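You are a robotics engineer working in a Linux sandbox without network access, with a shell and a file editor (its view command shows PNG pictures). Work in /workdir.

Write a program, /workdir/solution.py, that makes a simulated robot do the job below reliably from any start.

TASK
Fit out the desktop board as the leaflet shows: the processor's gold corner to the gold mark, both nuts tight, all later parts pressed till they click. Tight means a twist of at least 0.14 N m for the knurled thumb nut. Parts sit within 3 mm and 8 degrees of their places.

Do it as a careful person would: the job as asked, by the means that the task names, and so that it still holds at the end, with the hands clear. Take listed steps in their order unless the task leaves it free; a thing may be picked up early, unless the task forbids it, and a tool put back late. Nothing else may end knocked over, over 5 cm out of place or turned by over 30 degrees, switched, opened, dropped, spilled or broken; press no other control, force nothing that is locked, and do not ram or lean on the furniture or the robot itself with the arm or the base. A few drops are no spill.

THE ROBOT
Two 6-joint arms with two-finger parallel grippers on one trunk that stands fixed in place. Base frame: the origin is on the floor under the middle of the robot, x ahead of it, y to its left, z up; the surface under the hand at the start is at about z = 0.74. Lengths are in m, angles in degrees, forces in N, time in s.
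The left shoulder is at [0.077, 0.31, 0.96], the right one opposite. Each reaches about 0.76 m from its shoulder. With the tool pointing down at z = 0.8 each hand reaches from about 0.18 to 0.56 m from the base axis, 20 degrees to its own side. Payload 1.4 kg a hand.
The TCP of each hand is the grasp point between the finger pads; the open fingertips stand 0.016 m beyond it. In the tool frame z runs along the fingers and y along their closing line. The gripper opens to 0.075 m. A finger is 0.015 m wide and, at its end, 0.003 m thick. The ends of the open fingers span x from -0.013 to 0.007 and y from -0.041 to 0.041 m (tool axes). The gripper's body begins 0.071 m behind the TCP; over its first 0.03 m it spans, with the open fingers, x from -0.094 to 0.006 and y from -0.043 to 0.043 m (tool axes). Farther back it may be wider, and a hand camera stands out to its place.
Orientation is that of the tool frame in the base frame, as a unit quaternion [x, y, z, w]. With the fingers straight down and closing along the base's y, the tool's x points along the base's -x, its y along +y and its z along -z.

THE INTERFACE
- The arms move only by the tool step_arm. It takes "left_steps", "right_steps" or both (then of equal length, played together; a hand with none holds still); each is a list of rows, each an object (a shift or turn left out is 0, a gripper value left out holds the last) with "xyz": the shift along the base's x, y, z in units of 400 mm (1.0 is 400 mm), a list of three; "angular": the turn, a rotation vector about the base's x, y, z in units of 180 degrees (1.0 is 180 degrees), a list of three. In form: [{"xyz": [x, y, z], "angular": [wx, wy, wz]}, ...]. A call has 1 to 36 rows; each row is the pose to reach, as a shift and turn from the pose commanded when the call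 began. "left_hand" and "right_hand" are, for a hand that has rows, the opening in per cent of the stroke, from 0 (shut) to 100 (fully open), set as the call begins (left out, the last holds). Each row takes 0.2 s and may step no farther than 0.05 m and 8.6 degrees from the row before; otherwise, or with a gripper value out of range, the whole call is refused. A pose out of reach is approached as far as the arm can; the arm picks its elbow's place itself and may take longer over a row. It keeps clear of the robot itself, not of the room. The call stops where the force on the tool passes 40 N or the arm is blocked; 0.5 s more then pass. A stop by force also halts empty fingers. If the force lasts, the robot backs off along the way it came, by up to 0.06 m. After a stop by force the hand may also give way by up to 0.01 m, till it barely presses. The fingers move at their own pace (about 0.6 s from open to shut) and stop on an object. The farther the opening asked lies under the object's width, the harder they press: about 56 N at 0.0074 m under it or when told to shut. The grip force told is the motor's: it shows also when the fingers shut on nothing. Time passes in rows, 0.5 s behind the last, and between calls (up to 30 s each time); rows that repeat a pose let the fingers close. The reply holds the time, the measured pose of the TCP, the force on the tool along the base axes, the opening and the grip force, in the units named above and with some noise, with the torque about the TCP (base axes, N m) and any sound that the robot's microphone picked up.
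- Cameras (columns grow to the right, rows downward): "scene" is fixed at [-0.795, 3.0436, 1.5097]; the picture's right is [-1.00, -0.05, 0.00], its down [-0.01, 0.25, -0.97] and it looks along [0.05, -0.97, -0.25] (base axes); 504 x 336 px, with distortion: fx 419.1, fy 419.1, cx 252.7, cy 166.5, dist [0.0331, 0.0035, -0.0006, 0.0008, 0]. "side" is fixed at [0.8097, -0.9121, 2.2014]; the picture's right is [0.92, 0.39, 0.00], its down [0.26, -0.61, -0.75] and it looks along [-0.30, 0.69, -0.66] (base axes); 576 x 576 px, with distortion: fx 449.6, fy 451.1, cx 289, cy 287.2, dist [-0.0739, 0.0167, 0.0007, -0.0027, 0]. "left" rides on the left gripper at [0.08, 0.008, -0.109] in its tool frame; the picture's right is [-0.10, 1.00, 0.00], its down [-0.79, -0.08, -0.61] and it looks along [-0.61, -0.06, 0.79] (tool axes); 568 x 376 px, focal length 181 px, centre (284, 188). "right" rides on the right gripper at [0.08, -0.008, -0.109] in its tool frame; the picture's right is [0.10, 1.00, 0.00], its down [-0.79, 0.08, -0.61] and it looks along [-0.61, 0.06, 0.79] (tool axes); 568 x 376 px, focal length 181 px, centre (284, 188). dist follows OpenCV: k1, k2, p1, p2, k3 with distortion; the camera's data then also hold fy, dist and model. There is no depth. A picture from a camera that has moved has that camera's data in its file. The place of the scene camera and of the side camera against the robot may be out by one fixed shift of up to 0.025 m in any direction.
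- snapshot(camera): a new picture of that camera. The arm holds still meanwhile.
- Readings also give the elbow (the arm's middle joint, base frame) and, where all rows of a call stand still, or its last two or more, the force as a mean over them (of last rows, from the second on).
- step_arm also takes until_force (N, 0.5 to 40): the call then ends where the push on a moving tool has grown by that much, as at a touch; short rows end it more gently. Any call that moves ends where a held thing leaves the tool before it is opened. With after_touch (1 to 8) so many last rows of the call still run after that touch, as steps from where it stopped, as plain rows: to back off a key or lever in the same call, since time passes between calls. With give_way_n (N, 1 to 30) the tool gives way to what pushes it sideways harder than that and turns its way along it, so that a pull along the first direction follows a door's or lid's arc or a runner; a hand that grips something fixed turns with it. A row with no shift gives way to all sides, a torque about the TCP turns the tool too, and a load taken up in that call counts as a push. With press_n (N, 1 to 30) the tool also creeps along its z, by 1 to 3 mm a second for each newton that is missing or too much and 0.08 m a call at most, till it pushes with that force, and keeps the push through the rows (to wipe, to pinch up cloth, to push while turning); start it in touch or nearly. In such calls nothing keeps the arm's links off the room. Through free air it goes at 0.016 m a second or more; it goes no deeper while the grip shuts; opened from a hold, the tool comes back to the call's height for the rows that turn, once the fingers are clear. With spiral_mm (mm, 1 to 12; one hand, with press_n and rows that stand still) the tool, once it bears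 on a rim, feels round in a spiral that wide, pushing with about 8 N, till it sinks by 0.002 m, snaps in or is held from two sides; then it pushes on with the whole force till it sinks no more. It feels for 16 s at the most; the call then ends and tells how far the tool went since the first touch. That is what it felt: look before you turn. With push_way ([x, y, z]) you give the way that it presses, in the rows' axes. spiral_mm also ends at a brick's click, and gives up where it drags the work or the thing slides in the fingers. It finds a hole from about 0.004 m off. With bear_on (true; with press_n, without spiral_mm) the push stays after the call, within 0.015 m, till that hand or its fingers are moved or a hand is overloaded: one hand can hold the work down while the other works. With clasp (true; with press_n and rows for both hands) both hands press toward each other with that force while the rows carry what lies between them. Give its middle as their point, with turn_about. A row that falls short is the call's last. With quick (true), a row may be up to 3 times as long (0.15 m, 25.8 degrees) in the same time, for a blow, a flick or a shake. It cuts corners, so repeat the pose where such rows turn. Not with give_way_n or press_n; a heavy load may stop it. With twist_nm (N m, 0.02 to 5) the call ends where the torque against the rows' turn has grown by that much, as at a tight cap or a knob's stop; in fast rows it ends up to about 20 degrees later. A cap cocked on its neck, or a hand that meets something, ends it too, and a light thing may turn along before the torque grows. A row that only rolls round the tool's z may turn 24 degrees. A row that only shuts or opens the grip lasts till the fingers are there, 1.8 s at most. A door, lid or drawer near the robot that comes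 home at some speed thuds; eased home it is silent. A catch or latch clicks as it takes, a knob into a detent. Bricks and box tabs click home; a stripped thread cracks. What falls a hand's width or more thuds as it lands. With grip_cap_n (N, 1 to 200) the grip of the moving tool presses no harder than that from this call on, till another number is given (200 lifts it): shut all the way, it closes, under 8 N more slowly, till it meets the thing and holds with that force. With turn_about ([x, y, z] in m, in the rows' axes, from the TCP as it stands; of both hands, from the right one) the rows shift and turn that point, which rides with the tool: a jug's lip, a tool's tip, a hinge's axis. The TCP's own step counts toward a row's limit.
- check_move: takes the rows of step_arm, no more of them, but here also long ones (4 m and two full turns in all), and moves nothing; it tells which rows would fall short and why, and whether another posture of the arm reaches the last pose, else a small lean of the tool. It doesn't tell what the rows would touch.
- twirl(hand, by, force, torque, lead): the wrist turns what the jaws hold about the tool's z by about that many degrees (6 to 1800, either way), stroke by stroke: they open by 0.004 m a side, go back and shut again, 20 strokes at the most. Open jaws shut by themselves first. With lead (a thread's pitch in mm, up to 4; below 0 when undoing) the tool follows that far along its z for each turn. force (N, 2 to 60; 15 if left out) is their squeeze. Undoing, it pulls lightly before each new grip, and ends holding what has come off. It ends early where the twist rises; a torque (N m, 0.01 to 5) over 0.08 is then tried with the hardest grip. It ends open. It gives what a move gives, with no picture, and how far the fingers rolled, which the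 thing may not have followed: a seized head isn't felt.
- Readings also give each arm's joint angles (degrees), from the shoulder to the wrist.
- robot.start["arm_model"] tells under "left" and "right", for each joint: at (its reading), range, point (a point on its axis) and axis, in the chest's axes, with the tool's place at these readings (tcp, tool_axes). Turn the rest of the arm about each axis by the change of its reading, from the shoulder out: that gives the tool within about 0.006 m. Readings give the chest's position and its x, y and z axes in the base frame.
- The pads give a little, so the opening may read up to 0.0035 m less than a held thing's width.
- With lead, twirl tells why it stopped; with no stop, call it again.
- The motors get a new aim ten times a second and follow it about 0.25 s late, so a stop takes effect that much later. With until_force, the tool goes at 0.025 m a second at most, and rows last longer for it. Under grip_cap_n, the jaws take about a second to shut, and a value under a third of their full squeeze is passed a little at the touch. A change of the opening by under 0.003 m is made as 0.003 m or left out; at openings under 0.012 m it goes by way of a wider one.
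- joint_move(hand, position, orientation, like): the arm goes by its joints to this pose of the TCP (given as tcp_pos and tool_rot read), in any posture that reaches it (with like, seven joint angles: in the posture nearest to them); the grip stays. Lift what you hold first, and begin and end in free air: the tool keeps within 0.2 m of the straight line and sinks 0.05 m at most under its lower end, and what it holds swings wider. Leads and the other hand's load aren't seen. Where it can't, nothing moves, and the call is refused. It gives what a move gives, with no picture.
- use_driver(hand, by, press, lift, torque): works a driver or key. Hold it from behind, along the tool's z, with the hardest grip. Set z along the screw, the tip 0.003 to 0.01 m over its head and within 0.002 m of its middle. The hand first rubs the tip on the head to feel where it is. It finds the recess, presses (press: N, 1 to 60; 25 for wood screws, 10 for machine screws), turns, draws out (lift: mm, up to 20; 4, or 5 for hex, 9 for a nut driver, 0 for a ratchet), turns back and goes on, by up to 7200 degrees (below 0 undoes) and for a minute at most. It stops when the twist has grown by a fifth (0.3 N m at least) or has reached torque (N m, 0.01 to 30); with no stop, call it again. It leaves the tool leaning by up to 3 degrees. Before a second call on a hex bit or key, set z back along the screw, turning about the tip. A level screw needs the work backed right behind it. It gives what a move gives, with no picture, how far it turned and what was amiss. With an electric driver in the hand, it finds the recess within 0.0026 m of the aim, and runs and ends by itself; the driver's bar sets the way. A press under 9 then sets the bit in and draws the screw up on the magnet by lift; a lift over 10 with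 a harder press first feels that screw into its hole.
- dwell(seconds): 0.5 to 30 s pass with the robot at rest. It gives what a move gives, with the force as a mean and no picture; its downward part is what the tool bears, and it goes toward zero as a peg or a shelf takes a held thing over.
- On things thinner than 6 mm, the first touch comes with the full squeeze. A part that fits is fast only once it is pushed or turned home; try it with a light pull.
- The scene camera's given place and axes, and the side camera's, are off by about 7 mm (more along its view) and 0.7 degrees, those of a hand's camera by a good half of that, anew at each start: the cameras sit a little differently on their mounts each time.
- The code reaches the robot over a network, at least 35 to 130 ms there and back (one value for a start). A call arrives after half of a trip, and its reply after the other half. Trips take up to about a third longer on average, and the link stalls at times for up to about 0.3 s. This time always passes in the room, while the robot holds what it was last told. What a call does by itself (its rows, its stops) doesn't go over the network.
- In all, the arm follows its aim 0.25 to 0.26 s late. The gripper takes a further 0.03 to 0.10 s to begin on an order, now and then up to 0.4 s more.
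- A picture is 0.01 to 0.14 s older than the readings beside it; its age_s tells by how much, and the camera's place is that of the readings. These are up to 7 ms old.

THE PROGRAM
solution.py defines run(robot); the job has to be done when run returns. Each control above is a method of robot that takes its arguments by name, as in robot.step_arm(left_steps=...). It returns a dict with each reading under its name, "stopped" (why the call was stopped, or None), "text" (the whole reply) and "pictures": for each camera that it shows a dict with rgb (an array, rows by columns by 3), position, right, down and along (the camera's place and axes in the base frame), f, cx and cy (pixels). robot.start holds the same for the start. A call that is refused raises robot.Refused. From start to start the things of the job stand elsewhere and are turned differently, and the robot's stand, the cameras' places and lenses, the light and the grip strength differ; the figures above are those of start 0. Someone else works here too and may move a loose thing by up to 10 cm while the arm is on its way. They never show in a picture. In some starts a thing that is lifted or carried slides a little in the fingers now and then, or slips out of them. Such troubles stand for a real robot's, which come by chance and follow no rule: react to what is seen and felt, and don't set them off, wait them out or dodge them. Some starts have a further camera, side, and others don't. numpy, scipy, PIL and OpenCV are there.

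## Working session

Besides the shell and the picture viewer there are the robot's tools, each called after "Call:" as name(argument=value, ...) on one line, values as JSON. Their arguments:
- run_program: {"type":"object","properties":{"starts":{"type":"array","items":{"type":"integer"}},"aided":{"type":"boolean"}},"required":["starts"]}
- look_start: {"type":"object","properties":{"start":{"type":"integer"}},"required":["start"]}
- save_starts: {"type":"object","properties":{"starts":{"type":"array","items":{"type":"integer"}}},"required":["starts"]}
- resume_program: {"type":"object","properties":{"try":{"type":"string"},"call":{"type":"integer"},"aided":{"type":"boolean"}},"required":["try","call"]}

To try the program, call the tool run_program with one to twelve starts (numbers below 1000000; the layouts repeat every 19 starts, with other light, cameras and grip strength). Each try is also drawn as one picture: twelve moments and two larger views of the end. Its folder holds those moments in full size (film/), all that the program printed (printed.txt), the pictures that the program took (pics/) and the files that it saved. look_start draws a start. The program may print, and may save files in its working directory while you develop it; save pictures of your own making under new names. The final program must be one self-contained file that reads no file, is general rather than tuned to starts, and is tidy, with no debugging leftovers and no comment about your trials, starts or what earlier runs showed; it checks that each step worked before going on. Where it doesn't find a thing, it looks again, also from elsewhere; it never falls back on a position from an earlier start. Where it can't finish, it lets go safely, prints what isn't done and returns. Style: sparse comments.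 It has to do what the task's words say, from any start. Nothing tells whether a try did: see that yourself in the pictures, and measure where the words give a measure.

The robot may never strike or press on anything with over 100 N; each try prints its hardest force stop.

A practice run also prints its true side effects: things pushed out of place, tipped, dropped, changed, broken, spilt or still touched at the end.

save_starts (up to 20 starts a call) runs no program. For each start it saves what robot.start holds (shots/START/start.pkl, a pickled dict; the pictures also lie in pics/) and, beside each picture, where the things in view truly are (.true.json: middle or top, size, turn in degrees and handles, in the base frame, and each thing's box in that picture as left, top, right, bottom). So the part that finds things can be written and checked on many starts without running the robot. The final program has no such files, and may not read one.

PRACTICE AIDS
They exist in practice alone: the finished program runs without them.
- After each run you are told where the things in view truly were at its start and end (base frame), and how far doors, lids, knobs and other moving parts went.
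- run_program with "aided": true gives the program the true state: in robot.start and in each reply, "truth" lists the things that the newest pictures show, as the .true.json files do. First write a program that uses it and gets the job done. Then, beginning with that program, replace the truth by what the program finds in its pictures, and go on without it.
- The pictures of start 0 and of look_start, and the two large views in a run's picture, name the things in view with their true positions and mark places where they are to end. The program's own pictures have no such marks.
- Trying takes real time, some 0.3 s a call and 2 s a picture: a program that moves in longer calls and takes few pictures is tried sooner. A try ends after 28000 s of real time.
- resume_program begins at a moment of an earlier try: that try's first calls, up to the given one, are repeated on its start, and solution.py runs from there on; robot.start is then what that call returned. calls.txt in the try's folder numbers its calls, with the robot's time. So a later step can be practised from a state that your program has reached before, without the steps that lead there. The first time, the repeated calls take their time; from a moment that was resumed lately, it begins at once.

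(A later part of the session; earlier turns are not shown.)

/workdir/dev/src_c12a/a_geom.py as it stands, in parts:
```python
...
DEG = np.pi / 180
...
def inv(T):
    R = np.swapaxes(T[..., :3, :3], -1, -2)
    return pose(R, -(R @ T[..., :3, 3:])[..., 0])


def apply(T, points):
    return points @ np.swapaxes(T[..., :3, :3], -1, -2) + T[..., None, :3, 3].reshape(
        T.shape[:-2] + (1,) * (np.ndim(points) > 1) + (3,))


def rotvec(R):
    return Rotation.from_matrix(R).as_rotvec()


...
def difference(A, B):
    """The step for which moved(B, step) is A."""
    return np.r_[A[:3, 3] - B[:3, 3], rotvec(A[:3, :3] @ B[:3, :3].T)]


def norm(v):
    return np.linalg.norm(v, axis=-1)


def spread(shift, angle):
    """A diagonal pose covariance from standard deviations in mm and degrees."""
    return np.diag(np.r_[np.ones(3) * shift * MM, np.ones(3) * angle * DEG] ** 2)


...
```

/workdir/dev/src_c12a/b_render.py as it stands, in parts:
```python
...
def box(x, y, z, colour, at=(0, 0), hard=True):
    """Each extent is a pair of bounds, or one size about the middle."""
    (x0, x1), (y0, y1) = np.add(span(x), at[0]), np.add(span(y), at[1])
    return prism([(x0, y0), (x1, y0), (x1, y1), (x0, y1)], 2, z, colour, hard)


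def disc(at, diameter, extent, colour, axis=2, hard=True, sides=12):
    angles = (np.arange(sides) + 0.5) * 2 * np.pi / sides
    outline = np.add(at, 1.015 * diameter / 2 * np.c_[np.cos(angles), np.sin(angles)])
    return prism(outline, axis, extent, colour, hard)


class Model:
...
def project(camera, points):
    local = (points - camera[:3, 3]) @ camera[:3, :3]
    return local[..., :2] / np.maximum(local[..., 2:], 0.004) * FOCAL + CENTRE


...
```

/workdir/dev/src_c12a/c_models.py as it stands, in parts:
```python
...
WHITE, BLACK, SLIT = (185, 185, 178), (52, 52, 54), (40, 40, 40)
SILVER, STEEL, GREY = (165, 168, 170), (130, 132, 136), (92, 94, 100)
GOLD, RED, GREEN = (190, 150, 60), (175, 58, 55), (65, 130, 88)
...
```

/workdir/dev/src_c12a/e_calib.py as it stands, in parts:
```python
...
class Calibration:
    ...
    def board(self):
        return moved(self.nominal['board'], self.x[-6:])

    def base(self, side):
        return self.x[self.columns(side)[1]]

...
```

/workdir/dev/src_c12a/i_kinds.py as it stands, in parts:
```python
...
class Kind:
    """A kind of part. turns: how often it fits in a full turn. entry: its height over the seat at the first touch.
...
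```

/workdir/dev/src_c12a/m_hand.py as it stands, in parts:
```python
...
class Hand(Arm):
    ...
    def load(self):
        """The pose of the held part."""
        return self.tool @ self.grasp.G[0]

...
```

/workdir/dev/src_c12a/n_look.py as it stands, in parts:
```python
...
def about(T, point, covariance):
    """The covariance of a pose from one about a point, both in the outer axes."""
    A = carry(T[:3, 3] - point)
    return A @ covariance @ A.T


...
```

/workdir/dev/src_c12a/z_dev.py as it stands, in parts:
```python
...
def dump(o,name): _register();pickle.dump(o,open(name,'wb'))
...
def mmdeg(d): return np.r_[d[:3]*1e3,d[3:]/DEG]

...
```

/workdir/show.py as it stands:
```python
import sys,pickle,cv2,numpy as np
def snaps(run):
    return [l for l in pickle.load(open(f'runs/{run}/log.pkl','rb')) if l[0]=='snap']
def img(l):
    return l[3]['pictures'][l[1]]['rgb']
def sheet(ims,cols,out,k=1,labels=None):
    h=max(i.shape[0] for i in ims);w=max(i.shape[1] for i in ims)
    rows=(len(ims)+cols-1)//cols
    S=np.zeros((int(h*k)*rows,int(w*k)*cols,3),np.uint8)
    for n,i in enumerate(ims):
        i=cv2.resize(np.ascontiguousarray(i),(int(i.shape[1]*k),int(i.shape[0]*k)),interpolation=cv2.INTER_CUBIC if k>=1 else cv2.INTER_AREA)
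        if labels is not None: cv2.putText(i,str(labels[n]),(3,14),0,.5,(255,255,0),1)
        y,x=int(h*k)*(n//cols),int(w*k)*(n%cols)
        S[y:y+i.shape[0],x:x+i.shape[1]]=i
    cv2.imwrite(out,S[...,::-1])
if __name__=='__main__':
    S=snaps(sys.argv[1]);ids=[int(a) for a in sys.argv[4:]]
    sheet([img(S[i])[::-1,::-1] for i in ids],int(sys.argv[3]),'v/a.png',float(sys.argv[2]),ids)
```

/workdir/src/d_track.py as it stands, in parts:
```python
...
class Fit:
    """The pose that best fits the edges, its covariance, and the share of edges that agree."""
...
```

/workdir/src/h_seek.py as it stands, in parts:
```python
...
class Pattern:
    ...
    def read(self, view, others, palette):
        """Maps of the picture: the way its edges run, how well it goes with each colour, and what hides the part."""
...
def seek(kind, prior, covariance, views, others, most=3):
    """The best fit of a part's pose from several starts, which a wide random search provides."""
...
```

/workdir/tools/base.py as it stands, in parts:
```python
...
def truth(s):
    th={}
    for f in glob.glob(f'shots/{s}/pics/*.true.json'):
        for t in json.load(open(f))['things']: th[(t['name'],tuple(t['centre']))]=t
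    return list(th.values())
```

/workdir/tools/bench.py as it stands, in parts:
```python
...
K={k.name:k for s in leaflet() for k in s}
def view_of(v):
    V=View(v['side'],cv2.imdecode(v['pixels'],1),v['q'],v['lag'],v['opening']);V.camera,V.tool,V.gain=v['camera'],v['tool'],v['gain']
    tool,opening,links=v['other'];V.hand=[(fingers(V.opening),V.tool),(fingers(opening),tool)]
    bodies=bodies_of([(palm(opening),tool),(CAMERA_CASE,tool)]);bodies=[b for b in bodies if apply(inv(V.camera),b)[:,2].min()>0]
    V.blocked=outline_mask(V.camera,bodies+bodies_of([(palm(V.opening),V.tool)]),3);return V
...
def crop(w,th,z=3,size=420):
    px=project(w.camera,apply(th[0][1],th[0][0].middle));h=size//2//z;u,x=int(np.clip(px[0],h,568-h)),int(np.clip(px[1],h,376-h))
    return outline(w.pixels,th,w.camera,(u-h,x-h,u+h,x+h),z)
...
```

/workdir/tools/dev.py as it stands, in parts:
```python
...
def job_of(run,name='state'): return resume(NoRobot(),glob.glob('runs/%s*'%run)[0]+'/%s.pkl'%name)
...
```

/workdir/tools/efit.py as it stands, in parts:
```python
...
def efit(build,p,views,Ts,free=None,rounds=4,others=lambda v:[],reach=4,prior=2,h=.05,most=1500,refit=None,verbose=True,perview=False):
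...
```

```bash
cd /workdir; cat src/c_models.py src/z_dev.py; cat tools/dev.py
```

```text
# ---------------------------------------------------------------- the board and its parts

WHITE, BLACK, SLIT = (185, 185, 178), (52, 52, 54), (40, 40, 40)
SILVER, STEEL, GREY = (165, 168, 170), (130, 132, 136), (92, 94, 100)
GOLD, RED, GREEN = (190, 150, 60), (175, 58, 55), (65, 130, 88)
BLUE, MAT, PINK, WOOD = (48, 76, 130), (65, 104, 131), (190, 152, 162), (190, 162, 115)
GROUNDS = np.float32([MAT, PINK, WOOD])
TABLE_Z, BOARD_Z = 0.74, 0.754
SOCKET = (-48, -15)
STUDS = ((-48, 43), (-48, -73))


def rim(at, inner, wall, height, colour, gap=0):
    x, y = np.divide(inner, 2)
    solids = [box(2 * (x + wall), (s * y, s * (y + wall)), height, colour, at) for s in (1, -1)]
    runs = [(gap / 2, y), (-y, -gap / 2)] if gap else [(-y, y)]
    return solids + [box((s * x, s * (x + wall)), run, height, colour, at) for s in (1, -1) for run in runs]


def tray(at, inner, wall, floor, height, colour, gap=0):
    return rim(at, inner, wall, (0, height), colour, gap) + [box(*inner, (0, floor), colour, at)]


def slot(at, outer, height, colour, wall=2.3):
    return [box(*outer, (0, height), colour, at),
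            box(*np.subtract(outer, 2 * wall), (0, height + 0.03), np.multiply(colour, 0.3), at, False)]


def board_solids():
    solids = [box(244, 244, (-1.6, 0), BLUE), box(255, 255, (-14, -8.7), BLACK), box(23, 299, (-14, -10.5), BLACK)]
    solids += [disc((0, y), 9, (-11, -7.2), WHITE) for y in (-139.7, 139.7)]
    solids += [disc((x, y), 6, (0, 1.5), SILVER, hard=False) for x in (-116, 116) for y in (-116, 116)]
    solids += tray(SOCKET, (40.5, 40.5), 3, 3, 5.7, WHITE, 20) + tray((62, 38), (36.6, 36.6), 1.9, 1.5, 4, BLACK, 20)
    solids += tray((14, -20), (22.6, 80.7), 1.9, 2, 9, BLACK, 34) + [box(22, (22.3, 27.5), (0, 5.5), WHITE, (14, 0))]
    solids += tray((104, 102), (12.8, 12.8), 2, 1, 4.3, WHITE)
    for y in (18, -48):
        solids += tray((-109, y), (14.6, 56.6), 1.8, 1, 3.5, BLACK, 26)
    for at, length in (((58, -14), 27.4), ((54, -70), 31.4), ((62, 98), 19.4), ((104, 66), 19.4), ((108, -50), 89.4)):
        solids += slot(at, (7.4, length), 6.2, WHITE, 1.8)
    solids += slot((18, 50), (8.1, 24.3), 8.5, BLACK, 2)
    for y, colour in ((106, WHITE), (96, BLACK), (86, WHITE), (76, BLACK)):
        solids += slot((-42, y), (138.2, 7.5), 6, colour, 2.4)
        solids += [box(5, 7.5, (0, 10.6), colour, (-42 + x, y)) for x in (-71.6, 71.6)]
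    for at in STUDS:
        solids += [disc(at, 9, (0, 13.8), STEEL), disc(at, 5, (13.8, 31.5), SILVER)]
    for x, length, height in ((-16, 24, 27.6), (-46, 22, 15.6), (-72, 18, 29.6), (-96, 18, 25.6)):
        solids.append(box(length, 22, (0, height), SILVER, (x, -111)))
    for k in range(10):
        at = (-93.5, 38 - 13 * k)
        solids += [disc(at, 6.1, (0, 6.8), SILVER, sides=8), disc(at, 4.2, (0, 6.85), (160, 70, 75), 2, False, 8)]
    return solids + [prism([(-85, 28.5), (-85, 16), (-72.5, 16)], 2, (0, 0.05), GOLD, False)]


BOARD = Model(board_solids())


FOAMS = {'network card': ((3, -36), (38, 61), 27), 'wireless module': ((-61, -36), (17, 36), 23),
         'start button': ((-104, -74), (16, 28), 15), 'security module': ((-123, -18), (16, 28), 15),
         'clock cell': ((75, -80), (12, 24), 20), 'video card': ((144, 0), (22, 110), 86)}


def rack_solids():
    solids = [box(318, 212, (0, 5), PINK)] + [box(150, 20, (5, 11), PINK, (-75, y)) for y in (34, 80)]
    for at, size, length in FOAMS.values():
        solids += [box(*size, (5, 11), PINK, at), box(2.8, length, (5, 11.03), SLIT, at, False)]
    return solids


RACK, PAD = Model(rack_solids()), Model([box(150, 212, (0, 5), PINK)])
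TRUNK = box(220, 900, (0, 1000), BLACK)
LEAFLET = Model([box((-2, 150), 426, (0, 300), WHITE)])


def processor():
    return [box(40, 40, (0, 3), (55, 80, 62)), box(36.8, 36.8, (3, 7), (175, 176, 177)),
            prism([(-17, 17), (-5, 17), (-17, 5)], 2, (3, 7.03), GOLD, False)]


def socket_frame():
    return [box((s * 23.5, s * 37), 58, (0, 8), RED) for s in (1, -1)] + [
        box(47, (s * 23.5, s * 29), (0, 8), RED) for s in (1, -1)]


def cooler():
    solids = [box(58, 58, (7.6, 30), STEEL), box(12.7, 116, (4, 7), GREY), box(38, 38, (0, 7.6), BLACK)]
    for y in (-58, 58):
        solids += [disc((0, y), 16, (4, 7), GREY), disc((0, y), 5.6, (4, 7.03), (40, 60, 80), hard=False)]
    return solids + rim((0, 0), (58.4, 58.4), 1.8, (27, 33.5), (70, 72, 76), 30)


def nut():
    return [disc((0, 0), 19.6, (6.8, 24), BLACK, sides=16), disc((0, 0), 13.5, (0, 6.8), BLACK),
            disc((0, 0), 4.6, (0, 24.03), (15, 15, 15), hard=False)]


def fan():
    return [box(58, 58, (0, 14.7), BLACK), disc((0, 0), 55, (0, 14.72), (38, 38, 38), 2, False, 20),
            disc((0, 0), 18, (0, 14.8), (230, 160, 110), 2, False, 16)] + [
        disc((x, y), 4, (0, 15), SILVER, 2, False, 8) for x in (-24.5, 24.5) for y in (-24.5, 24.5)]


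def square_sink():
    places = np.linspace(-16.4, 16.4, 7)
    return [box(36, 36, (0, 4), np.multiply(GOLD, 0.5))] + [
        box(3.2, 3.2, (4, 15), np.multiply(GOLD, 0.8), (x, y)) for x in places for y in places]


def long_sink():
    return [box(14, 56, (0, 9.7), GREY)] + [box(14, 1.1, (9.7, 24), GREY, (0, y)) for y in np.linspace(-27.45, 27.45, 14)]


def cell():
    return [disc((0, 10), 20, 3.2, SILVER, axis=0, sides=20)]


def drive():
    return [box(22, 80, (0, 2), (40, 90, 55)), box(21, (35, 40), (0, 2.05), GOLD, hard=False),
            box(18.3, (-36.4, 32.2), (2, 3.5), (215, 215, 215)), box((5.4, 9.15), (-36.4, 32.2), (2, 3.53), (40, 80, 150), hard=False)]


def drive_sink():
    return [box(22, 80, (0, 11), (42, 66, 116))]


def memory():
    return [box(133, 7, (4.4, 34), RED), box((31, 62), 7.4, (29, 34.2), (200, 200, 200), hard=False),
            box((-66, 8), 2, (0, 4.4), GOLD), box((10, 66), 2, (0, 4.4), GOLD)]


def module(width, length, top, tongue, colour):
    return [box(width, length, (5, top), colour), box(2.2, tongue, (0, 5), GOLD)]


def wireless():
    return module(9, 30, 32, 22, SILVER) + [disc((0, y), 4, (32, 35), GOLD, sides=8) for y in (-8, 8)]


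def start_button():
    return module(12.5, 20, 20, 14, (210, 170, 30)) + [disc((0, 0), 11, (20, 22), BLACK)]


def security():
    return module(8, 18, 24, 14, (110, 70, 150))


def buzzer():
    return [disc((0, 0), 12, (0, 16), BLACK, sides=16), disc((0, 0), 2.5, (0, 16.1), SILVER, 2, False, 8)]


def network_card():
    return [box(2, (-38, 26), (5, 52), GREEN), box(2, (-13, -6), (0, 5), GOLD), box(2, (-4, 13), (0, 5), GOLD),
            box((-15, 1), (-40, -38), (7, 54), SILVER)]


def video_card():
    solids = [box(2, (-72, 73), (5, 68), (25, 30, 28)), box((-16, -1), (-68, 72), (9, 65), BLACK),
              box((-16, 1), (-73.2, -72), (6, 70), SILVER), box((-12, -4), (-55, 60), (10, 65.1), (60, 170, 80), hard=False)]
    return solids + [disc((y, 37), 14, (-16.3, -2), (60, 150, 80), 0, False) for y in (-32, 35)]


FINGER = ((14.6, -7, 0.05, 2.7), (-12.2, -30.5, 0.85, 7.5), (-54, -67.6, 3.5, 24.7), (-62, -75, 3.8, 25))


def fingers(opening):
    """Both fingers in the tool frame, from sections that give z, the back's x, and the inner and outer y."""
    sections = [[((back, 5.5), s * (opening / MM / 2 + np.array([inner, outer])), z) for z, back, inner, outer in FINGER]
                for s in (1, -1)]
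    return Model([taper(a, b, BLACK) for finger in sections for a, b in zip(finger, finger[1:])])


def palm(opening):
    """The gripper's body, the fingers' sliders and the wrist."""
    return Model([box((-94, 6), 88, (-101, -71), BLACK), box((-80, 6), opening / MM + 52, (-76, -60), BLACK),
                  box((-70, 14), 76, (-90, -76), BLACK), disc((-44, 0), 76, (-166, -100), BLACK)])


CAMERA_CASE = Model([box((66, 108), 46, (-140, -100), BLACK), box((0, 80), 24, (-170, -125), BLACK)])


import pickle, time, os
np.set_printoptions(precision=2, suppress=True, linewidth=170)
class Budget(Exception): pass
LIMIT = []; LOG = []; NOW = [0, 0]; SHOTS = []
class Spy:
    def __init__(s, robot, n=0): s._r, s.start, s.Refused, s.n = robot, robot.start, robot.Refused, n
    def __getattr__(s, name):
        def call(**kw):
            s.n += 1
            if LIMIT and s.n > LIMIT[0]: LIMIT.clear(); s.n -= 1; raise Budget()
            r = getattr(s._r, name)(**kw)
            NOW[:] = s.n, r.get('t', NOW[1])
            t = ' | '.join(x for x in extra(r).split(' | ') if 'allow a turn' not in x and 'so far' not in x).replace('; the commanded pose is now the measured one','') if name != 'snapshot' else ''
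            if t: note('!!', t[:300])
            LOG.append((s.n, name, {k: v for k, v in kw.items() if 'steps' not in k}, {k: v for k, v in r.items() if k != 'pictures'}))
            return r
        return call
    def __reduce__(s): return (int, (s.n,))
def extra(r):
    return ' | '.join(l for l in r['text'].split('\n') if not re.match(r'(t:|chest|(left|right)[_ ](tcp_pos|tool_rot|ft_|grip_w|finger_f|joint|elbow|mean))', l))
def plain(o): return {k: v for k, v in o.__dict__.items()}
import sys,types
def _register():
    m=sys.modules['sol']=types.ModuleType('sol');m.__dict__.update(globals())
    for c in list(globals().values()):
        if isinstance(c,type) and c.__module__==__name__: c.__module__='sol'
        if isinstance(c,types.FunctionType) and c.__module__==__name__: c.__module__='sol'
def dump(o,name): _register();pickle.dump(o,open(name,'wb'))
class _Load(pickle.Unpickler):
    def find_class(s,m,n): return globals()[n] if m in('sol','__main__') and n in globals() else super().find_class(m,n)
def undump(name): _register();return _Load(open(name,'rb')).load()
def mmdeg(d): return np.r_[d[:3]*1e3,d[3:]/DEG]

def fmt(a):
    if isinstance(a,list) and a and isinstance(a[0],float): return ' '.join('%.1f'%x for x in a)+';'
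    if isinstance(a,(list,tuple)): return '('+' '.join(fmt(x) for x in a)+')'
    if isinstance(a,np.ndarray):
        if a.shape==(4,4): return 'at%s z%s y%s'%((a[:3,3]*1e3).round().astype(int),a[:3,2].round(2),a[:3,1].round(2))
        if a.shape==(6,) and a.dtype.kind=='i': return ''.join('+' if x>0 else '-' for x in a)
        if a.shape==(6,): return str(mmdeg(a).round(1))
        return str((a*1e3).round(1))+'mm' if a.dtype.kind=='f' and abs(a).max()<.09 else str(a.round(2))
    if isinstance(a,(float,np.floating)): return '%.1fmm'%(a*1e3) if 0<abs(a)<.09 else '%.2f'%a if abs(a)<20 else '%.0f'%a
    return str(a)
RUNS=[]
def note(*a,view=None,show=()):
    if a[0]=='run': return RUNS.append(a[1:])
    open('notes.txt','a').write('%d %.0fs '%tuple(NOW)+' '.join(fmt(x) for x in a)+'\n')
    if view is not None: SHOTS.append((NOW[0],a[0],dict(plain(view),hand=None,backdrop=None,strange=None,blocked=None,pixels=cv2.imencode('.jpg',view.pixels,[1,96,cv2.IMWRITE_JPEG_SAMPLING_FACTOR,cv2.IMWRITE_JPEG_SAMPLING_FACTOR_444])[1]),[([k.name for k in JOB[0].kinds if k.model is m],T) for m,T in show]))
JOB=[]
def save(job,name='state',logs=True):
    lib=job.library;job.library={}
    for v in job.scene.views if job.scene else []: v.backdrop=v.strange=None
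    views=job.scene.views if job.scene and not logs else None
    if views: job.scene.views=[]
    dump(job,name+'.pkl');job.library=lib
    if views: job.scene.views=views
    if logs: dump((SHOTS,LOG),'log.pkl');dump(RUNS,'runs.pkl')
    note('saved',name,'cpu %.0f'%time.process_time())
def resume(robot,path):
    KINDS=leaflet();job=undump(path);spy=Spy(robot,job.hands['left'].robot);JOB[:]=[job]
    for h in job.hands.values(): h.robot=spy
    for k in job.kinds:
        new=[n for st in KINDS for n in st if n.name==k.name][0];k.__dict__.update(new.__dict__)
    for p in job.scene.parts: p.model=p.kind.model
    return job
def begin(robot):
    job=Job(Spy(robot));JOB[:]=[job];return job
def fit(job,name,k=0):
    part=[p for p in job.scene.parts if p.kind.name==name][k];job.fit_part(part,part.kind.seats[k]);save(job,'after_'+name.replace(' ','_')+str(k or ''))

def shot(view,name): cv2.imwrite(name+'.png',view.pixels[::-1,::-1,::-1])

def guard(job,f):
    import traceback
    try: f()
    except Exception as e: note('EXC',traceback.format_exc()[-500:] if not isinstance(e,Stuck) else repr(e));print('EXC',repr(e)[:200],NOW)
    save(job)
def nth(job,name,k):
    kind=[q for q in job.kinds if q.name==name][0];return [p for p in job.scene.parts if p.kind is kind][k]

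def whole(job,names=None,skip=(),budget=170):
    import traceback
    res=[];ghosts=[]
    for kind in job.kinds:
        for k,seat in enumerate(kind.seats):
            part=nth(job,kind.name,k)
            if names and not any(kind.name.startswith(n) for n in names) and part.state!='seated':
                job.scene.walls.append((kind.model,job.scene.board@seat));continue
            if part.state=='seated' or kind.name in skip: continue
            note('=====',kind.name,k);t=NOW[0];LIMIT[:]=[t+budget+(160 if kind.stop else 0)]
            try: job.fit_part(part,seat);res.append('%s:%d'%(kind.name[:4],NOW[0]-t));LIMIT.clear()
            except Exception as e:
                LIMIT.clear();note('EXC',traceback.format_exc()[-600:] if not isinstance(e,(Stuck,Budget)) else repr(e));res.append('%s:FAIL'%kind.name[:4].upper())
                for h in job.hands.values():
                    if h.part is not None:
                        try: h.glide(shifted(h.tool,.02*Z));job.lay_down(h)
                        except Exception as e:
                            note('DROPPED',repr(e))
                            if h.part is not None: h.part.lose(None);h.part=None
                            h.grip(.075)
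                if kind.name=='cooler': skip=skip+('thumb nut','fan')
            save(job,'after_'+kind.name.replace(' ','_')+str(k or ''),False)
    note('RESULT',' '.join(res));print(' '.join(res));save(job)
exec(open('/workdir/tools/base.py').read());exec(open('/workdir/src/z_dev.py').read())
def note(*a,view=None,show=()):
    if a[0]!='run': print(' '.join(fmt(x) for x in a))
class NoRobot:
    start=None;Refused=Exception
def job_of(run,name='state'): return resume(NoRobot(),glob.glob('runs/%s*'%run)[0]+'/%s.pkl'%name)
def put(hand,T,opening=None):
    hand.q=hand.aim=hand.cal.readings(hand.side,T)
    if opening is not None: hand.opening=opening
def synth(job,camera,extra=()):
    th=job.scene.around()+list(extra)
    for h in job.hands.values():
        th+=[(fingers(h.opening),h.tool),(palm(h.opening),h.tool)]+([(h.part.model,h.load)] if h.part else [])
    th=[(m,T) for m,T in th if apply(inv(camera)@T,m.corners)[:,2].min()>0.003 or m is BOARD]
    c,f,n,o=render(th,camera,(0,0,568,376),1);c[0]=MAT
    return np.clip(c[f],0,255).astype(np.uint8)[::-1,::-1].copy()
```

```bash
cd /workdir; cat t73.py; echo ------; cat t74.py; echo ------; cat tools/efit.py; echo -----; cat tools/bench.py; cat b.sh
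```

```text
import sys
exec(open('/workdir/tools/dev.py').read())
K={k.name:k for s in leaflet() for k in s}
out=[]
for run in sorted(glob.glob('runs/03[0-4]*')):
  if not os.path.exists(run+'/log.pkl'): continue
  SH,LG=undump(run+'/log.pkl')
  for c,name,v,show in SH:
    if show and show[0][0] and show[0][0][0] in('network card','video card'): out.append((run[5:],c,name,v,show))
pickle.dump(out,open('dev/cards.pkl','wb'))
for nm in ('network card','video card'):
  ims=[];lab=[];last=[]
  for i,(run,c,name,v,show) in enumerate(out):
    if show[0][0][0]!=nm: continue
    m=K[nm].model;T=show[0][1];eye=apply(inv(T),v['camera'][:3,3])-m.middle;d=eye/norm(eye)
    if any(d@e>.93 for e in last): continue
    last.append(d)
    px=project(v['camera'],apply(T,m.middle));h=70 if nm[0]=='n' else 105;u,w=int(np.clip(px[0],h,568-h)),int(np.clip(px[1],h,376-h));fr=(u-h,w-h,u+h,w+h)
    ims.append(outline(cv2.imdecode(v['pixels'],1),[],v['camera'],fr,3 if nm[0]=='n' else 2));lab.append('%d %s %d'%(i,run[2:],c))
  print(nm,len(ims));sheet(ims[:12],4,'v/%s.png'%nm[0],1,lab)
------
exec(open('/workdir/tools/dev.py').read());exec(open('tools/efit.py').read())
out=pickle.load(open('dev/cards.pkl','rb'))
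def view_of(v):
    V=View(v['side'],cv2.imdecode(v['pixels'],1),v['q'],v['lag'],v['opening']);V.camera,V.tool,V.gain=v['camera'],v['tool'],v['gain']
    V.hand=[(fingers(V.opening),V.tool),(fingers(v['other'][1]),v['other'][0])];return V
def build(p):
    y0=p['y0']
    return [box(p['t'], (y0+1,y0+69), (p['z0'], p['z1']), GREEN), box(p['t'], (-13, p['a']), (0, p['z0']), GOLD), box(p['t'], (p['b'], p['c']), (0, p['z0']), GOLD),
            box((p['bx'], p['t']/2), (y0, y0+p['bt']), (p['bz'], 54), SILVER), box((p['px'],-1),(y0+1,p['py']),(p['pz0'],p['pz1']),SILVER),box((p['cx'],-1),(p['cy0'],p['cy1']),(p['cz0'],p['cz1']),BLACK)]
p=dict(y0=-48,t=2,z0=5,z1=49,a=-7,b=-4,c=13,bx=-15,bt=1.2,bz=6,px=-15,py=-33,pz0=6,pz1=20,cx=-13,cy0=-3,cy1=15,cz0=8,cz1=26)
m=Model(build(p));V=[];Ts=[];last=[]
for i,(run,c,name,v,show) in enumerate(out):
    if show[0][0][0]!='network card' or name=='in hand' and i%3: continue
    T=show[0][1]@pose(p=(0,.009,0));w=view_of(v)
    eye=apply(inv(T),w.camera[:3,3])-m.middle
    if eye[0]<.04 or any(norm(eye-e)<.012 and r==run for e,r in last): continue
    f=Fit(m,T,about(T,apply(T,m.middle),spread(4,4)),[w],w.hand,(3,2,1,1))
    if f.share>.6: V.append(w);Ts.append(f.T);last.append((eye,run));print(i,'%.2f'%f.share,end='; ')
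p,Ts=efit(build,p,V,Ts,['y0','z0','z1','a','b','c','bx','bt','bz'],rounds=5,others=lambda v:v.hand,refit=spread(3,3))
m=Model(build(p));ims=[]
for i in (104,255,111,112,254,253,256):
    run,c,name,v,show=out[i];T=show[0][1]@pose(p=(0,.009,0));w=view_of(v)
    rng=np.random.default_rng(0)
    f=max((Fit(m,T,about(T,apply(T,m.middle),spread(8,8)),[w],w.hand,(3,2,1,1),moved(T,rng.normal(size=6)*([.004]*3+[.05]*3))) for _ in range(8)),key=lambda f:f.share)
    px=project(w.camera,apply(T,m.middle));h=70;u,x=int(np.clip(px[0],h,568-h)),int(np.clip(px[1],h,376-h));fr=(u-h,x-h,u+h,x+h)
    ims.append(outline(w.pixels,[(m,f.T)],w.camera,fr,3));print(i,f.share)
ims.append(outline(V[0].pixels,[(m,Ts[0])],V[0].camera,(214,100,354,240),3))
sheet(ims,4,'v/a.png',1)
------
# offline dimension fit through the edge matcher: build(p) -> solids; views with .camera ; Ts = model pose per view
def efit(build,p,views,Ts,free=None,rounds=4,others=lambda v:[],reach=4,prior=2,h=.05,most=1500,refit=None,verbose=True,perview=False):
    p=dict(p);free=free or list(p);x0=np.array([p[k] for k in free],float);Ts=list(Ts)
    for rnd in range(rounds):
        Js,Os,Qs,Ps=[],[],[],[];m=None
        for iv,(v,T) in enumerate(zip(views,Ts)):
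            if m is None or perview:
                bl=(lambda p:build(p,v)) if perview else build
                m=Model(bl(p));ms=[Model(bl({**p,k:p[k]+h})) for k in free]
                dO=np.array([(a.offsets-m.offsets)/h for a in ms]).T;dN=np.array([(a.normals-m.normals)/h for a in ms])
            if refit is not None: T=Ts[iv]=Fit(m,T,refit,[v],others(v),rounds=(1,),most=most).T
            e=Edges(v,m,T,others(v),reach if rnd<2 else 2.5,adapt=rnd>0,most=most)
            if not e.count: continue
            D=e.points@m.normals.T-m.offsets
            _,Jp=e.linearise(T);sl=Jp[:,:3]@T[:3,:3];J=np.zeros((e.count,len(free)))
            eye=apply(inv(T),v.camera[:3,3])
            for i in range(e.count):
                best=None;mx=np.maximum.reduceat(D[i],m.ends[:-1])
                for k in np.flatnonzero(mx<.0025):
                    ids=np.arange(m.ends[k],m.ends[k+1]);o=ids[np.argsort(abs(D[i,ids]))]
                    for a,b in itertools.combinations(o[:3],2):
                        c=np.cross(m.normals[a],m.normals[b])
                        if norm(c)<.2: continue
                        cost=abs(D[i,a])+abs(D[i,b])+max(mx[k],0)+.004*abs(c@sl[i])/norm(c)/norm(sl[i])
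                        if best is None or cost<best[0]: best=(cost,a,b)
                if best is None: continue
                ab=list(best[1:]);J[i]=sl[i]@np.linalg.pinv(m.normals[ab])@(dO[ab]-(dN[:,ab]@e.points[i]).T)
            Js.append(J);Os.append(e.offsets);Qs.append(e.quality);Ps.append(Jp)
        n=len(free);J=np.vstack(Js)
        if refit is not None:
            from scipy.linalg import block_diag
            J=np.c_[J,block_diag(*Ps)];P=block_diag(np.eye(n)/prior**2,*[np.linalg.inv(refit)]*len(Ps))
        else: P=np.eye(n)/prior**2
        O,Q=np.vstack(Os),np.vstack(Qs);d=np.zeros(J.shape[1]);x=np.zeros(J.shape[1]);x[:n]=np.array([p[k] for k in free])-x0
        for sg in np.geomspace(reach/2 if rnd<2 else 1,.5,8):
            er=O-(J@d)[:,None];L=Q*np.exp(-.5*(er/sg)**2);L/=L.sum(1,keepdims=True)+.15
            H=(J.T*L.sum(1))@J/(2*sg)**2+P;d+=np.linalg.solve(H,J.T@(L*er).sum(1)/(2*sg)**2-P@(x+d))
        for k,a in zip(free,d): p[k]+=a
    sd=np.sqrt(np.diag(np.linalg.inv(H)))
    if verbose: print(' '.join(f'{k}={p[k]:.2f}'+(f'(±{s:.1f})' if s>.15 else '') for k,s in zip(free,sd)),'| share %.2f'%(L.sum(1).mean()*1.15),flush=True)
    return p,Ts
-----
exec(open('/workdir/tools/dev.py').read())
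K={k.name:k for s in leaflet() for k in s}
def view_of(v):
    V=View(v['side'],cv2.imdecode(v['pixels'],1),v['q'],v['lag'],v['opening']);V.camera,V.tool,V.gain=v['camera'],v['tool'],v['gain']
    tool,opening,links=v['other'];V.hand=[(fingers(V.opening),V.tool),(fingers(opening),tool)]
    bodies=bodies_of([(palm(opening),tool),(CAMERA_CASE,tool)]);bodies=[b for b in bodies if apply(inv(V.camera),b)[:,2].min()>0]
    V.blocked=outline_mask(V.camera,bodies+bodies_of([(palm(V.opening),V.tool)]),3);return V
def cases(pat,names=('in hand',)):
    out=[]
    for run in sorted(glob.glob('runs/'+pat)):
        SH,LG=undump(run+'/log.pkl');d={}
        for c,name,v,show in SH:
            if name in names and show and show[0][0]: d.setdefault((c,name),[run[5:],c,name,show[0][0][0],show[0][1],[]])[5].append(v)
        out+=d.values()
    return out
def crop(w,th,z=3,size=420):
    px=project(w.camera,apply(th[0][1],th[0][0].middle));h=size//2//z;u,x=int(np.clip(px[0],h,568-h)),int(np.clip(px[1],h,376-h))
    return outline(w.pixels,th,w.camera,(u-h,x-h,u+h,x+h),z)
def hand_doubt(tool,T,s=1):
    axes=np.kron(np.eye(2),tool[:3,:3]);return about(T,apply(tool,ANCHOR),axes@spread(np.array([4*s,.5,4*s]),np.array([.8,7*s,.8]))@axes.T)
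def centred(k,tool,T):
    G=inv(tool)@T;a=abs(G[1,:3]).argmax()
    if abs(G[1,a])<.96 or k.name in('thumb nut','buzzer') and a!=2: return T
    n=G[:3,a]*np.sign(G[1,a]);G=pose(rotmat(np.cross(n,Y)),ANCHOR)@shifted(G,-ANCHOR)
    c=apply(G,k.body[0].corners)[:,1];return tool@shifted(G,-Y*(c.max()+c.min())/2)
#!/bin/sh
# b.sh RUN from to : brief notes
./n.sh $1 $2 $3 | grep -v -E "^[0-9]+ (board|line up|push|watch|saved|stroke )" | uniq | sed -E 's/ z\[[^]]*\] y\[[^]]*\]//g; s/\(left hand\): the force on the tool passed its limit//; s/\(right hand\): the force on the tool passed its limit//; s/\(the readings are from after the stop\)//; s/out of reach, approached as far as the arm can//' | awk '{k=$2; if(k=="in"){printf "%s ih%s ", $1,$4; next} if(k=="again"){printf "%s ag%s ",$1,$3; next} if(k=="arrive"){printf "%s%s%s ",$3,$4,$5; next} print}' | cut -c1-260
```

```bash
cd /workdir; cat > t77.py <<'E'
exec(open('/workdir/tools/bench.py').read())
out=pickle.load(open('dev/cards.pkl','rb'));ims=[];lab=[];last=[]
m=K['video card'].model
for i,(run,c,name,v,show) in enumerate(out):
    if show[0][0][0]!='video card': continue
    T=show[0][1];eye=apply(inv(T),v['camera'][:3,3])-m.middle;d=eye/norm(eye)
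    if any(d@e>.96 for e in last): continue
    last.append(d);print(i,run,c,name,(eye*1e3).round())
    ims.append(crop(view_of(v),[(m,T)],2,440));lab.append(str(i))
sheet(ims[:6],3,'v/a.png',1,lab)
E
python3 t77.py
```

```text
43 032_start4 2432 examine [-67.  34. 174.]
44 032_start4 2434 again [-28.  93.  68.]
45 032_start4 2437 again [-0. 90. 95.]
47 032_start4 2443 examine [-91. -68. 156.]
48 032_start4 2445 examine [174. -51.  -3.]
49 032_start4 2447 again [ 81. 141. -10.]
52 032_start4 2455 again [  19.   32. -169.]
59 032_start4 2477 again [ 14. 237.   3.]
62 032_start4 2487 again [  12. -181.  112.]
73 032_start4 2556 examine [-173.  -14.   69.]
74 032_start4 2559 examine [-141.   81.  -85.]
75 032_start4 2561 again [-161.   89.  -23.]
97 032_start4 2694 examine [ -89. -112.  111.]
```

View /workdir/v/a.png

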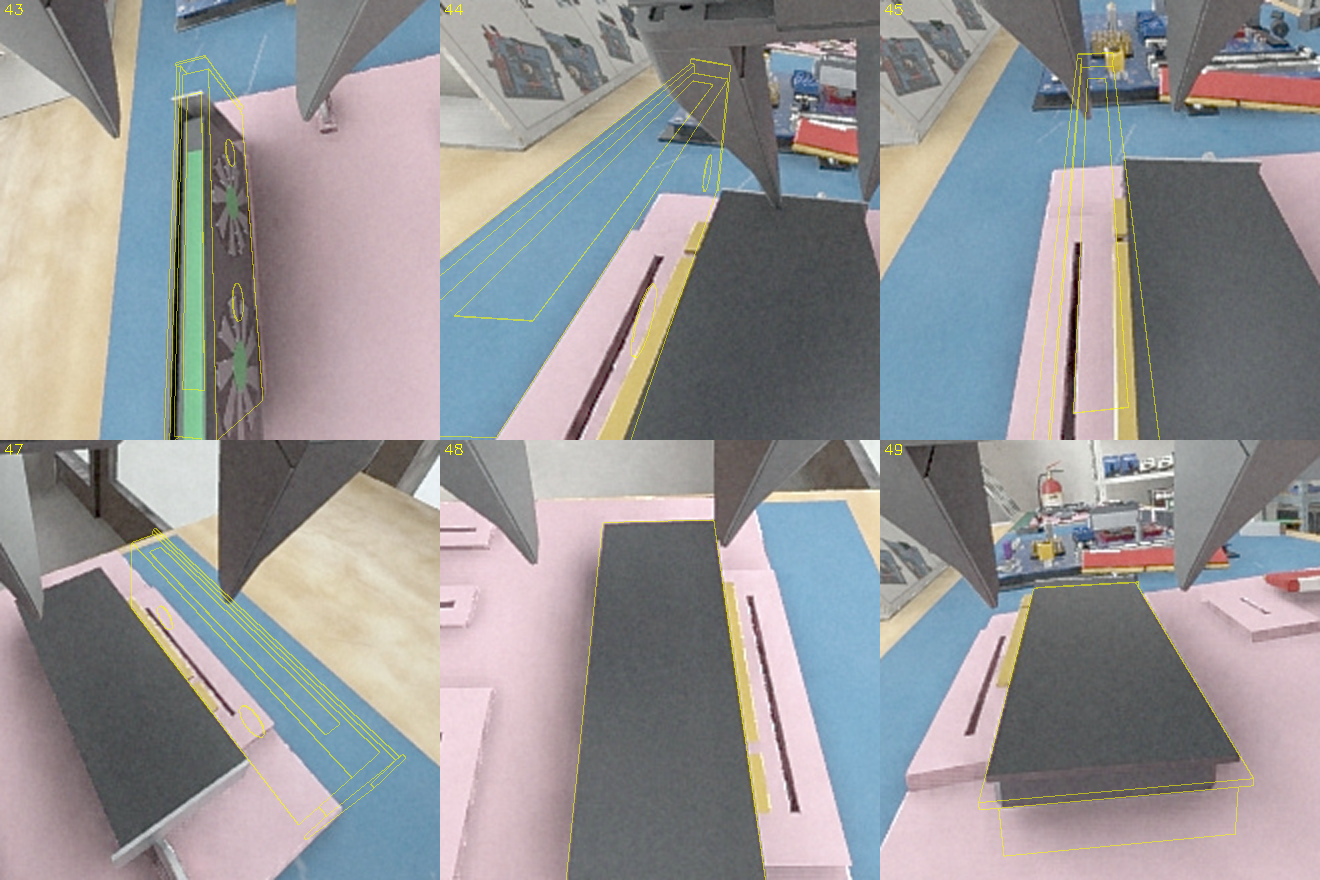

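```bash
cd /workdir; grep -n "def truth" -A12 tools/base.py | head -30; cat > t78.py <<'E'
exec(open('/workdir/tools/bench.py').read())
for s in (4,8,3,7):
    job=job_of('034_start%d'%s,'after_survey');sc=job.scene
    p=[p for p in sc.parts if p.kind.name=='video card'][0]
    t=truth(s);k=[k for k in t if 'video' in k][0]
    print(s,t[k], (p.T[:3,3]*1e3).round(1), rotvec(p.T[:3,:3])/DEG, (sc.board[:3,3]*1e3).round())
E
python3 t78.py
```

```text
32:def truth(s):
33-    th={}
34-    for f in glob.glob(f'shots/{s}/pics/*.true.json'):
35-        for t in json.load(open(f))['things']: th[(t['name'],tuple(t['centre']))]=t
36-    return list(th.values())Traceback (most recent call last):
  File "/workdir/t78.py", line 5, in <module>
    t=truth(s);k=[k for k in t if 'video' in k][0]
                 ~~~~~~~~~~~~~~~~~~~~~~~~~~~~~~^^^
IndexError: list index out of range
```

```bash
cd /workdir; sed -i "s/t=truth(s);k=.*/t=[k for k in truth(s) if 'video' in k['name']][0]/; s/print(s,t\[k\],/print(s,{a:b for a,b in t.items() if a not in('box','name')},/" t78.py; python3 t78.py; python3 - <<'E'
exec(open('/workdir/tools/base.py').read())
for s in range(19):
    t=[k for k in truth(s) if 'video' in k['name']]
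    print(s,t and (t[0]['centre'],t[0].get('turn',t[0].get('yaw'))),end='; ')
E
```

```text
4 {'centre': [0.601, 0.261, 0.781], 'size': [0.147, 0.017, 0.07], 'yaw': -90.0, 'tilt': 0, 'foot_top_z': [0.746, 0.816]} [608.5 260.9 746. ] [ 0.   -0.   -0.22] [512. -24. 755.]
8 {'centre': [0.601, 0.261, 0.781], 'size': [0.147, 0.017, 0.07], 'yaw': -90.0, 'tilt': 0, 'foot_top_z': [0.746, 0.816]} [608.1 259.8 744.8] [-0.   -0.05 -0.25] [512. -26. 754.]
3 {'centre': [0.597, 0.219, 0.781], 'size': [0.147, 0.017, 0.07], 'yaw': -91.0, 'tilt': 0, 'foot_top_z': [0.746, 0.816]} [605.5 219.7 744.6] [ 0.01  0.02 -0.73] [512. -74. 755.]
7 {'centre': [0.598, 0.175, 0.781], 'size': [0.147, 0.017, 0.07], 'yaw': -88.0, 'tilt': 0, 'foot_top_z': [0.746, 0.816]} [607.  173.1 746.3] [0.01 0.01 1.58] [ 511. -125.  755.]
0 ([0.647, 0.318, 0.781], -91.0); 1 ([0.635, 0.201, 0.781], -93.0); 2 ([0.611, 0.271, 0.781], -89.0); 3 ([0.597, 0.219, 0.781], -91.0); 4 ([0.601, 0.261, 0.781], -90.0); 5 ([0.643, 0.197, 0.781], -95.0); 6 ([0.601, 0.211, 0.781], -90.0); 7 ([0.598, 0.175, 0.781], -88.0); 8 ([0.601, 0.261, 0.781], -90.0); 9 ([0.619, 0.21, 0.781], -90.0); 10 ([0.6, 0.212, 0.781], -90.0); 11 ([0.701, 0.261, 0.781], -90.0); 12 ([0.601, 0.261, 0.781], -90.0); 13 ([0.651, 0.211, 0.781], -90.0); 14 ([0.623, 0.223, 0.781], -89.0); 15 ([0.65, 0.212, 0.781], -90.0); 16 ([0.636, 0.312, 0.781], -86.0); 17 ([0.654, 0.161, 0.781], -87.0); 18 ([0.651, 0.211, 0.781], -90.0); 
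```

```bash
cd /workdir; cat > t79.py <<'E'
exec(open('/workdir/tools/bench.py').read());exec(open('tools/efit.py').read())
FAN=(95,90,95)
def build(p):
    s=[box(2,(p['y0']+1,p['y1']),(5,p['z1']),(60,64,64)),box((p['sx'],-1),(p['sy0'],p['sy1']),(p['sz0'],p['sz1']),BLACK),
       box((p['bx'],1),(p['y0'],p['y0']+1.2),(p['bz0'],p['bz1']),SILVER),
       box((p['gx0'],p['gx1']),(p['gy0'],p['gy1']),(30,p['sz1']+.3),(95,180,120),hard=False),
       box(2,(p['t0'],p['a']),(0,5),GOLD),box(2,(p['b'],p['t1']),(0,5),GOLD)]
    return s+[disc((y,p['fz']),p['fd'],(p['sx']-.3,-2),(75,125,85),0,False) for y in (p['f0'],p['f1'])]
p=dict(y0=-73.5,y1=73.5,z1=66,sx=-15,sy0=-66,sy1=70,sz0=9,sz1=62,bx=-16,bz0=6,bz1=70,gx0=-12,gx1=-4,gy0=-55,gy1=60,t0=-42.5,a=-31,b=-29,t1=42.5,fz=36,fd=14,f0=-32,f1=35)
m=Model(build(p));V=[];Ts=[]
for s in (4,8,3,7):
    job=job_of('034_start%d'%s,'state');sc=job.scene;j0=job_of('034_start%d'%s,'after_survey')
    T=[q for q in j0.scene.parts if q.kind.name=='video card'][0].T;T[2,3]=.746
    for v in j0.scene.views:
        px=project(v.camera,apply(T,m.corners));d=norm(v.camera[:3,3]-apply(T,m.middle))
        if d<.27 and (px>0).all() and (px<(568,376)).all() and apply(inv(v.camera),apply(T,m.middle))[2]>.08:
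            f=Fit(m,T,about(T,apply(T,m.middle),spread(1.5,.7)),[v],v.hand,(2,1,1));print(s,'%.2f %.2f'%(d,f.share),mmdeg(difference(f.T,T)).round(1))
            if f.share>.4: V.append(v);Ts.append(f.T)
p,Ts=efit(build,p,V,Ts,[k for k in p if k not in 't0 a b t1'.split()],rounds=6,others=lambda v:v.hand,refit=spread(.7,.3))
m=Model(build(p));pickle.dump(p,open('dev/vp.pkl','wb'))
sheet([crop(v,[(m,T)],2,440) for v,T in list(zip(V,Ts))[:6]],3,'v/a.png',1)
E
python3 t79.py
```

```text
4 0.23 0.87 [-1.   2.7 -0.6  0.2  0.2  0.5]
8 0.23 0.88 [-0.6  1.9  0.1  0.3  0.4  0.2]
3 0.24 0.76 [-1.5 -0.9  0.  -1.2 -0.2  0.3]
7 0.23 0.88 [-1.9 -1.  -1.7  0.4 -0.2  0.2]
y0=-73.36(±0.6) y1=73.54(±0.4) z1=67.06(±0.6) sx=-14.54 sy0=-65.52(±0.7) sy1=68.31(±0.4) sz0=5.02(±0.9) sz1=62.52(±0.6) bx=-15.74(±0.3) bz0=6.31(±1.1) bz1=70.27(±0.7) gx0=-11.95 gx1=-3.71 gy0=-55.06(±2.0) gy1=61.86(±0.9) fz=34.95(±1.5) fd=15.49(±1.5) f0=-31.97(±2.0) f1=34.87(±1.1) | share 0.89
```

View /workdir/v/a.png

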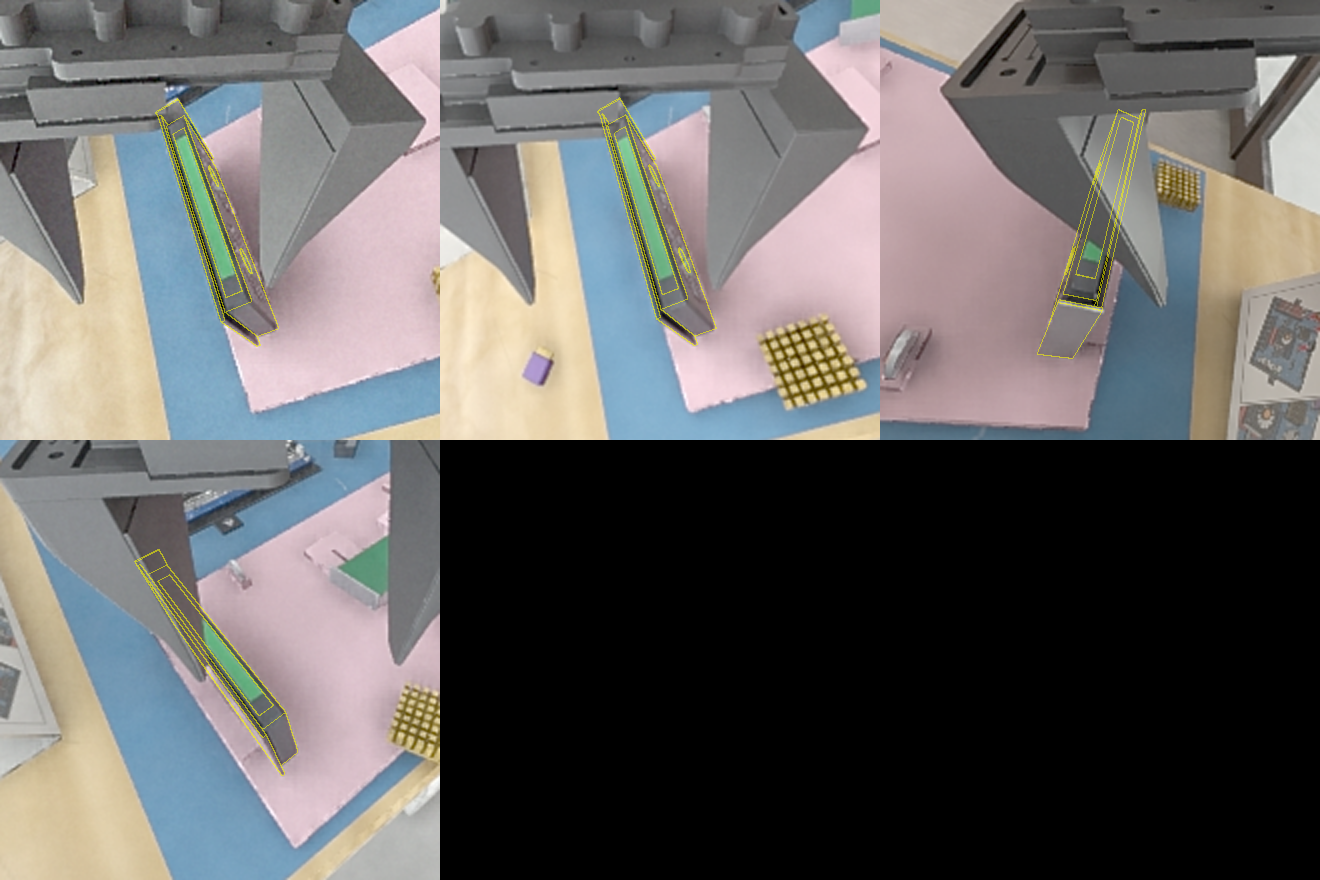

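```bash
cd /workdir; cat > t80.py <<'E'
src=open('t79.py').read();exec(src[:src.index('m=Model(build(p));V')])
p=pickle.load(open('dev/vp.pkl','rb'));p['sz0']=8
out=pickle.load(open('dev/cards.pkl','rb'));m=Model(build(p))
k=Kind('v',build(p),[(0,0,0)],1,5,'up |');V=[];Ts=[]
T48=out[48][4][0][1]
for i,T in [(43,out[43][4][0][1])]+[(i,T48) for i in (44,45,47,48,49)]+[(i,out[i][4][0][1]) for i in (73,74,75,97)]:
    w=view_of(out[i][3])
    f=seek(k,T,about(T,apply(T,m.middle),spread(7,4)),[w],lambda v:v.hand);f=seek(k,f.T,about(T,apply(T,m.middle),spread(4,2)),[w],lambda v:v.hand)
    print(i,'%.2f %.2f'%(f.share,f.look),mmdeg(difference(f.T,T)).round(1))
    if f.share>.55: V.append(w);Ts.append(f.T)
p,Ts=efit(build,p,V,Ts,[k for k in p if k not in ('y0','y1','bz1')],rounds=6,others=lambda v:v.hand,refit=spread(2,1))
m=Model(build(p))
sheet([crop(v,[(m,T)],1,300) for v,T in list(zip(V,Ts))[:8]],4,'v/a.png',1)
E
python3 t80.py
```

```text
43 0.84 0.83 [ 2.3 17.1 -7.9  2.3  2.3  1.1]
44 0.93 1.21 [ 0.8 -7.9  0.1  2.1  5.6 -0.9]
45 0.88 1.20 [ 1.5 -6.7  4.4 -0.8 -1.3 -0.2]
47 0.82 1.01 [ 0.8 -2.6  4.7 -0.3  0.5  0.1]
48 0.92 1.03 [-0.6 -0.2  1.3 -1.1  0.  -0. ]
49 0.80 0.90 [-1.  -5.6  5.1 -0.5 -1.4 -0.4]
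73 0.51 0.69 [-5.6 11.9  2.9  4.2  4.1 -1. ]
74 0.50 0.67 [ 3.6  1.1 -3.8 -0.1 -1.7 -0.5]
75 0.48 0.50 [ 0.1  3.4  9.  -0.7  2.7 -0.3]
97 0.53 0.22 [ 0.7  9.8  1.5 -0.2 -0.7 -0.6]
z1=66.64 sx=-14.06(±0.2) sy0=-62.51(±0.5) sy1=68.67(±0.2) sz0=6.54(±0.2) sz1=63.29(±0.3) bx=-16.74(±0.3) bz0=4.57(±0.5) gx0=-12.64(±0.2) gx1=-2.96(±0.2) gy0=-57.60(±1.0) gy1=61.86(±2.0) t0=-45.09(±0.8) a=-32.12(±0.3) b=-29.35(±0.3) t1=39.05(±0.6) fz=32.72(±0.6) fd=16.03(±0.5) f0=-27.62(±0.5) f1=37.94(±0.5) | share 0.89
```

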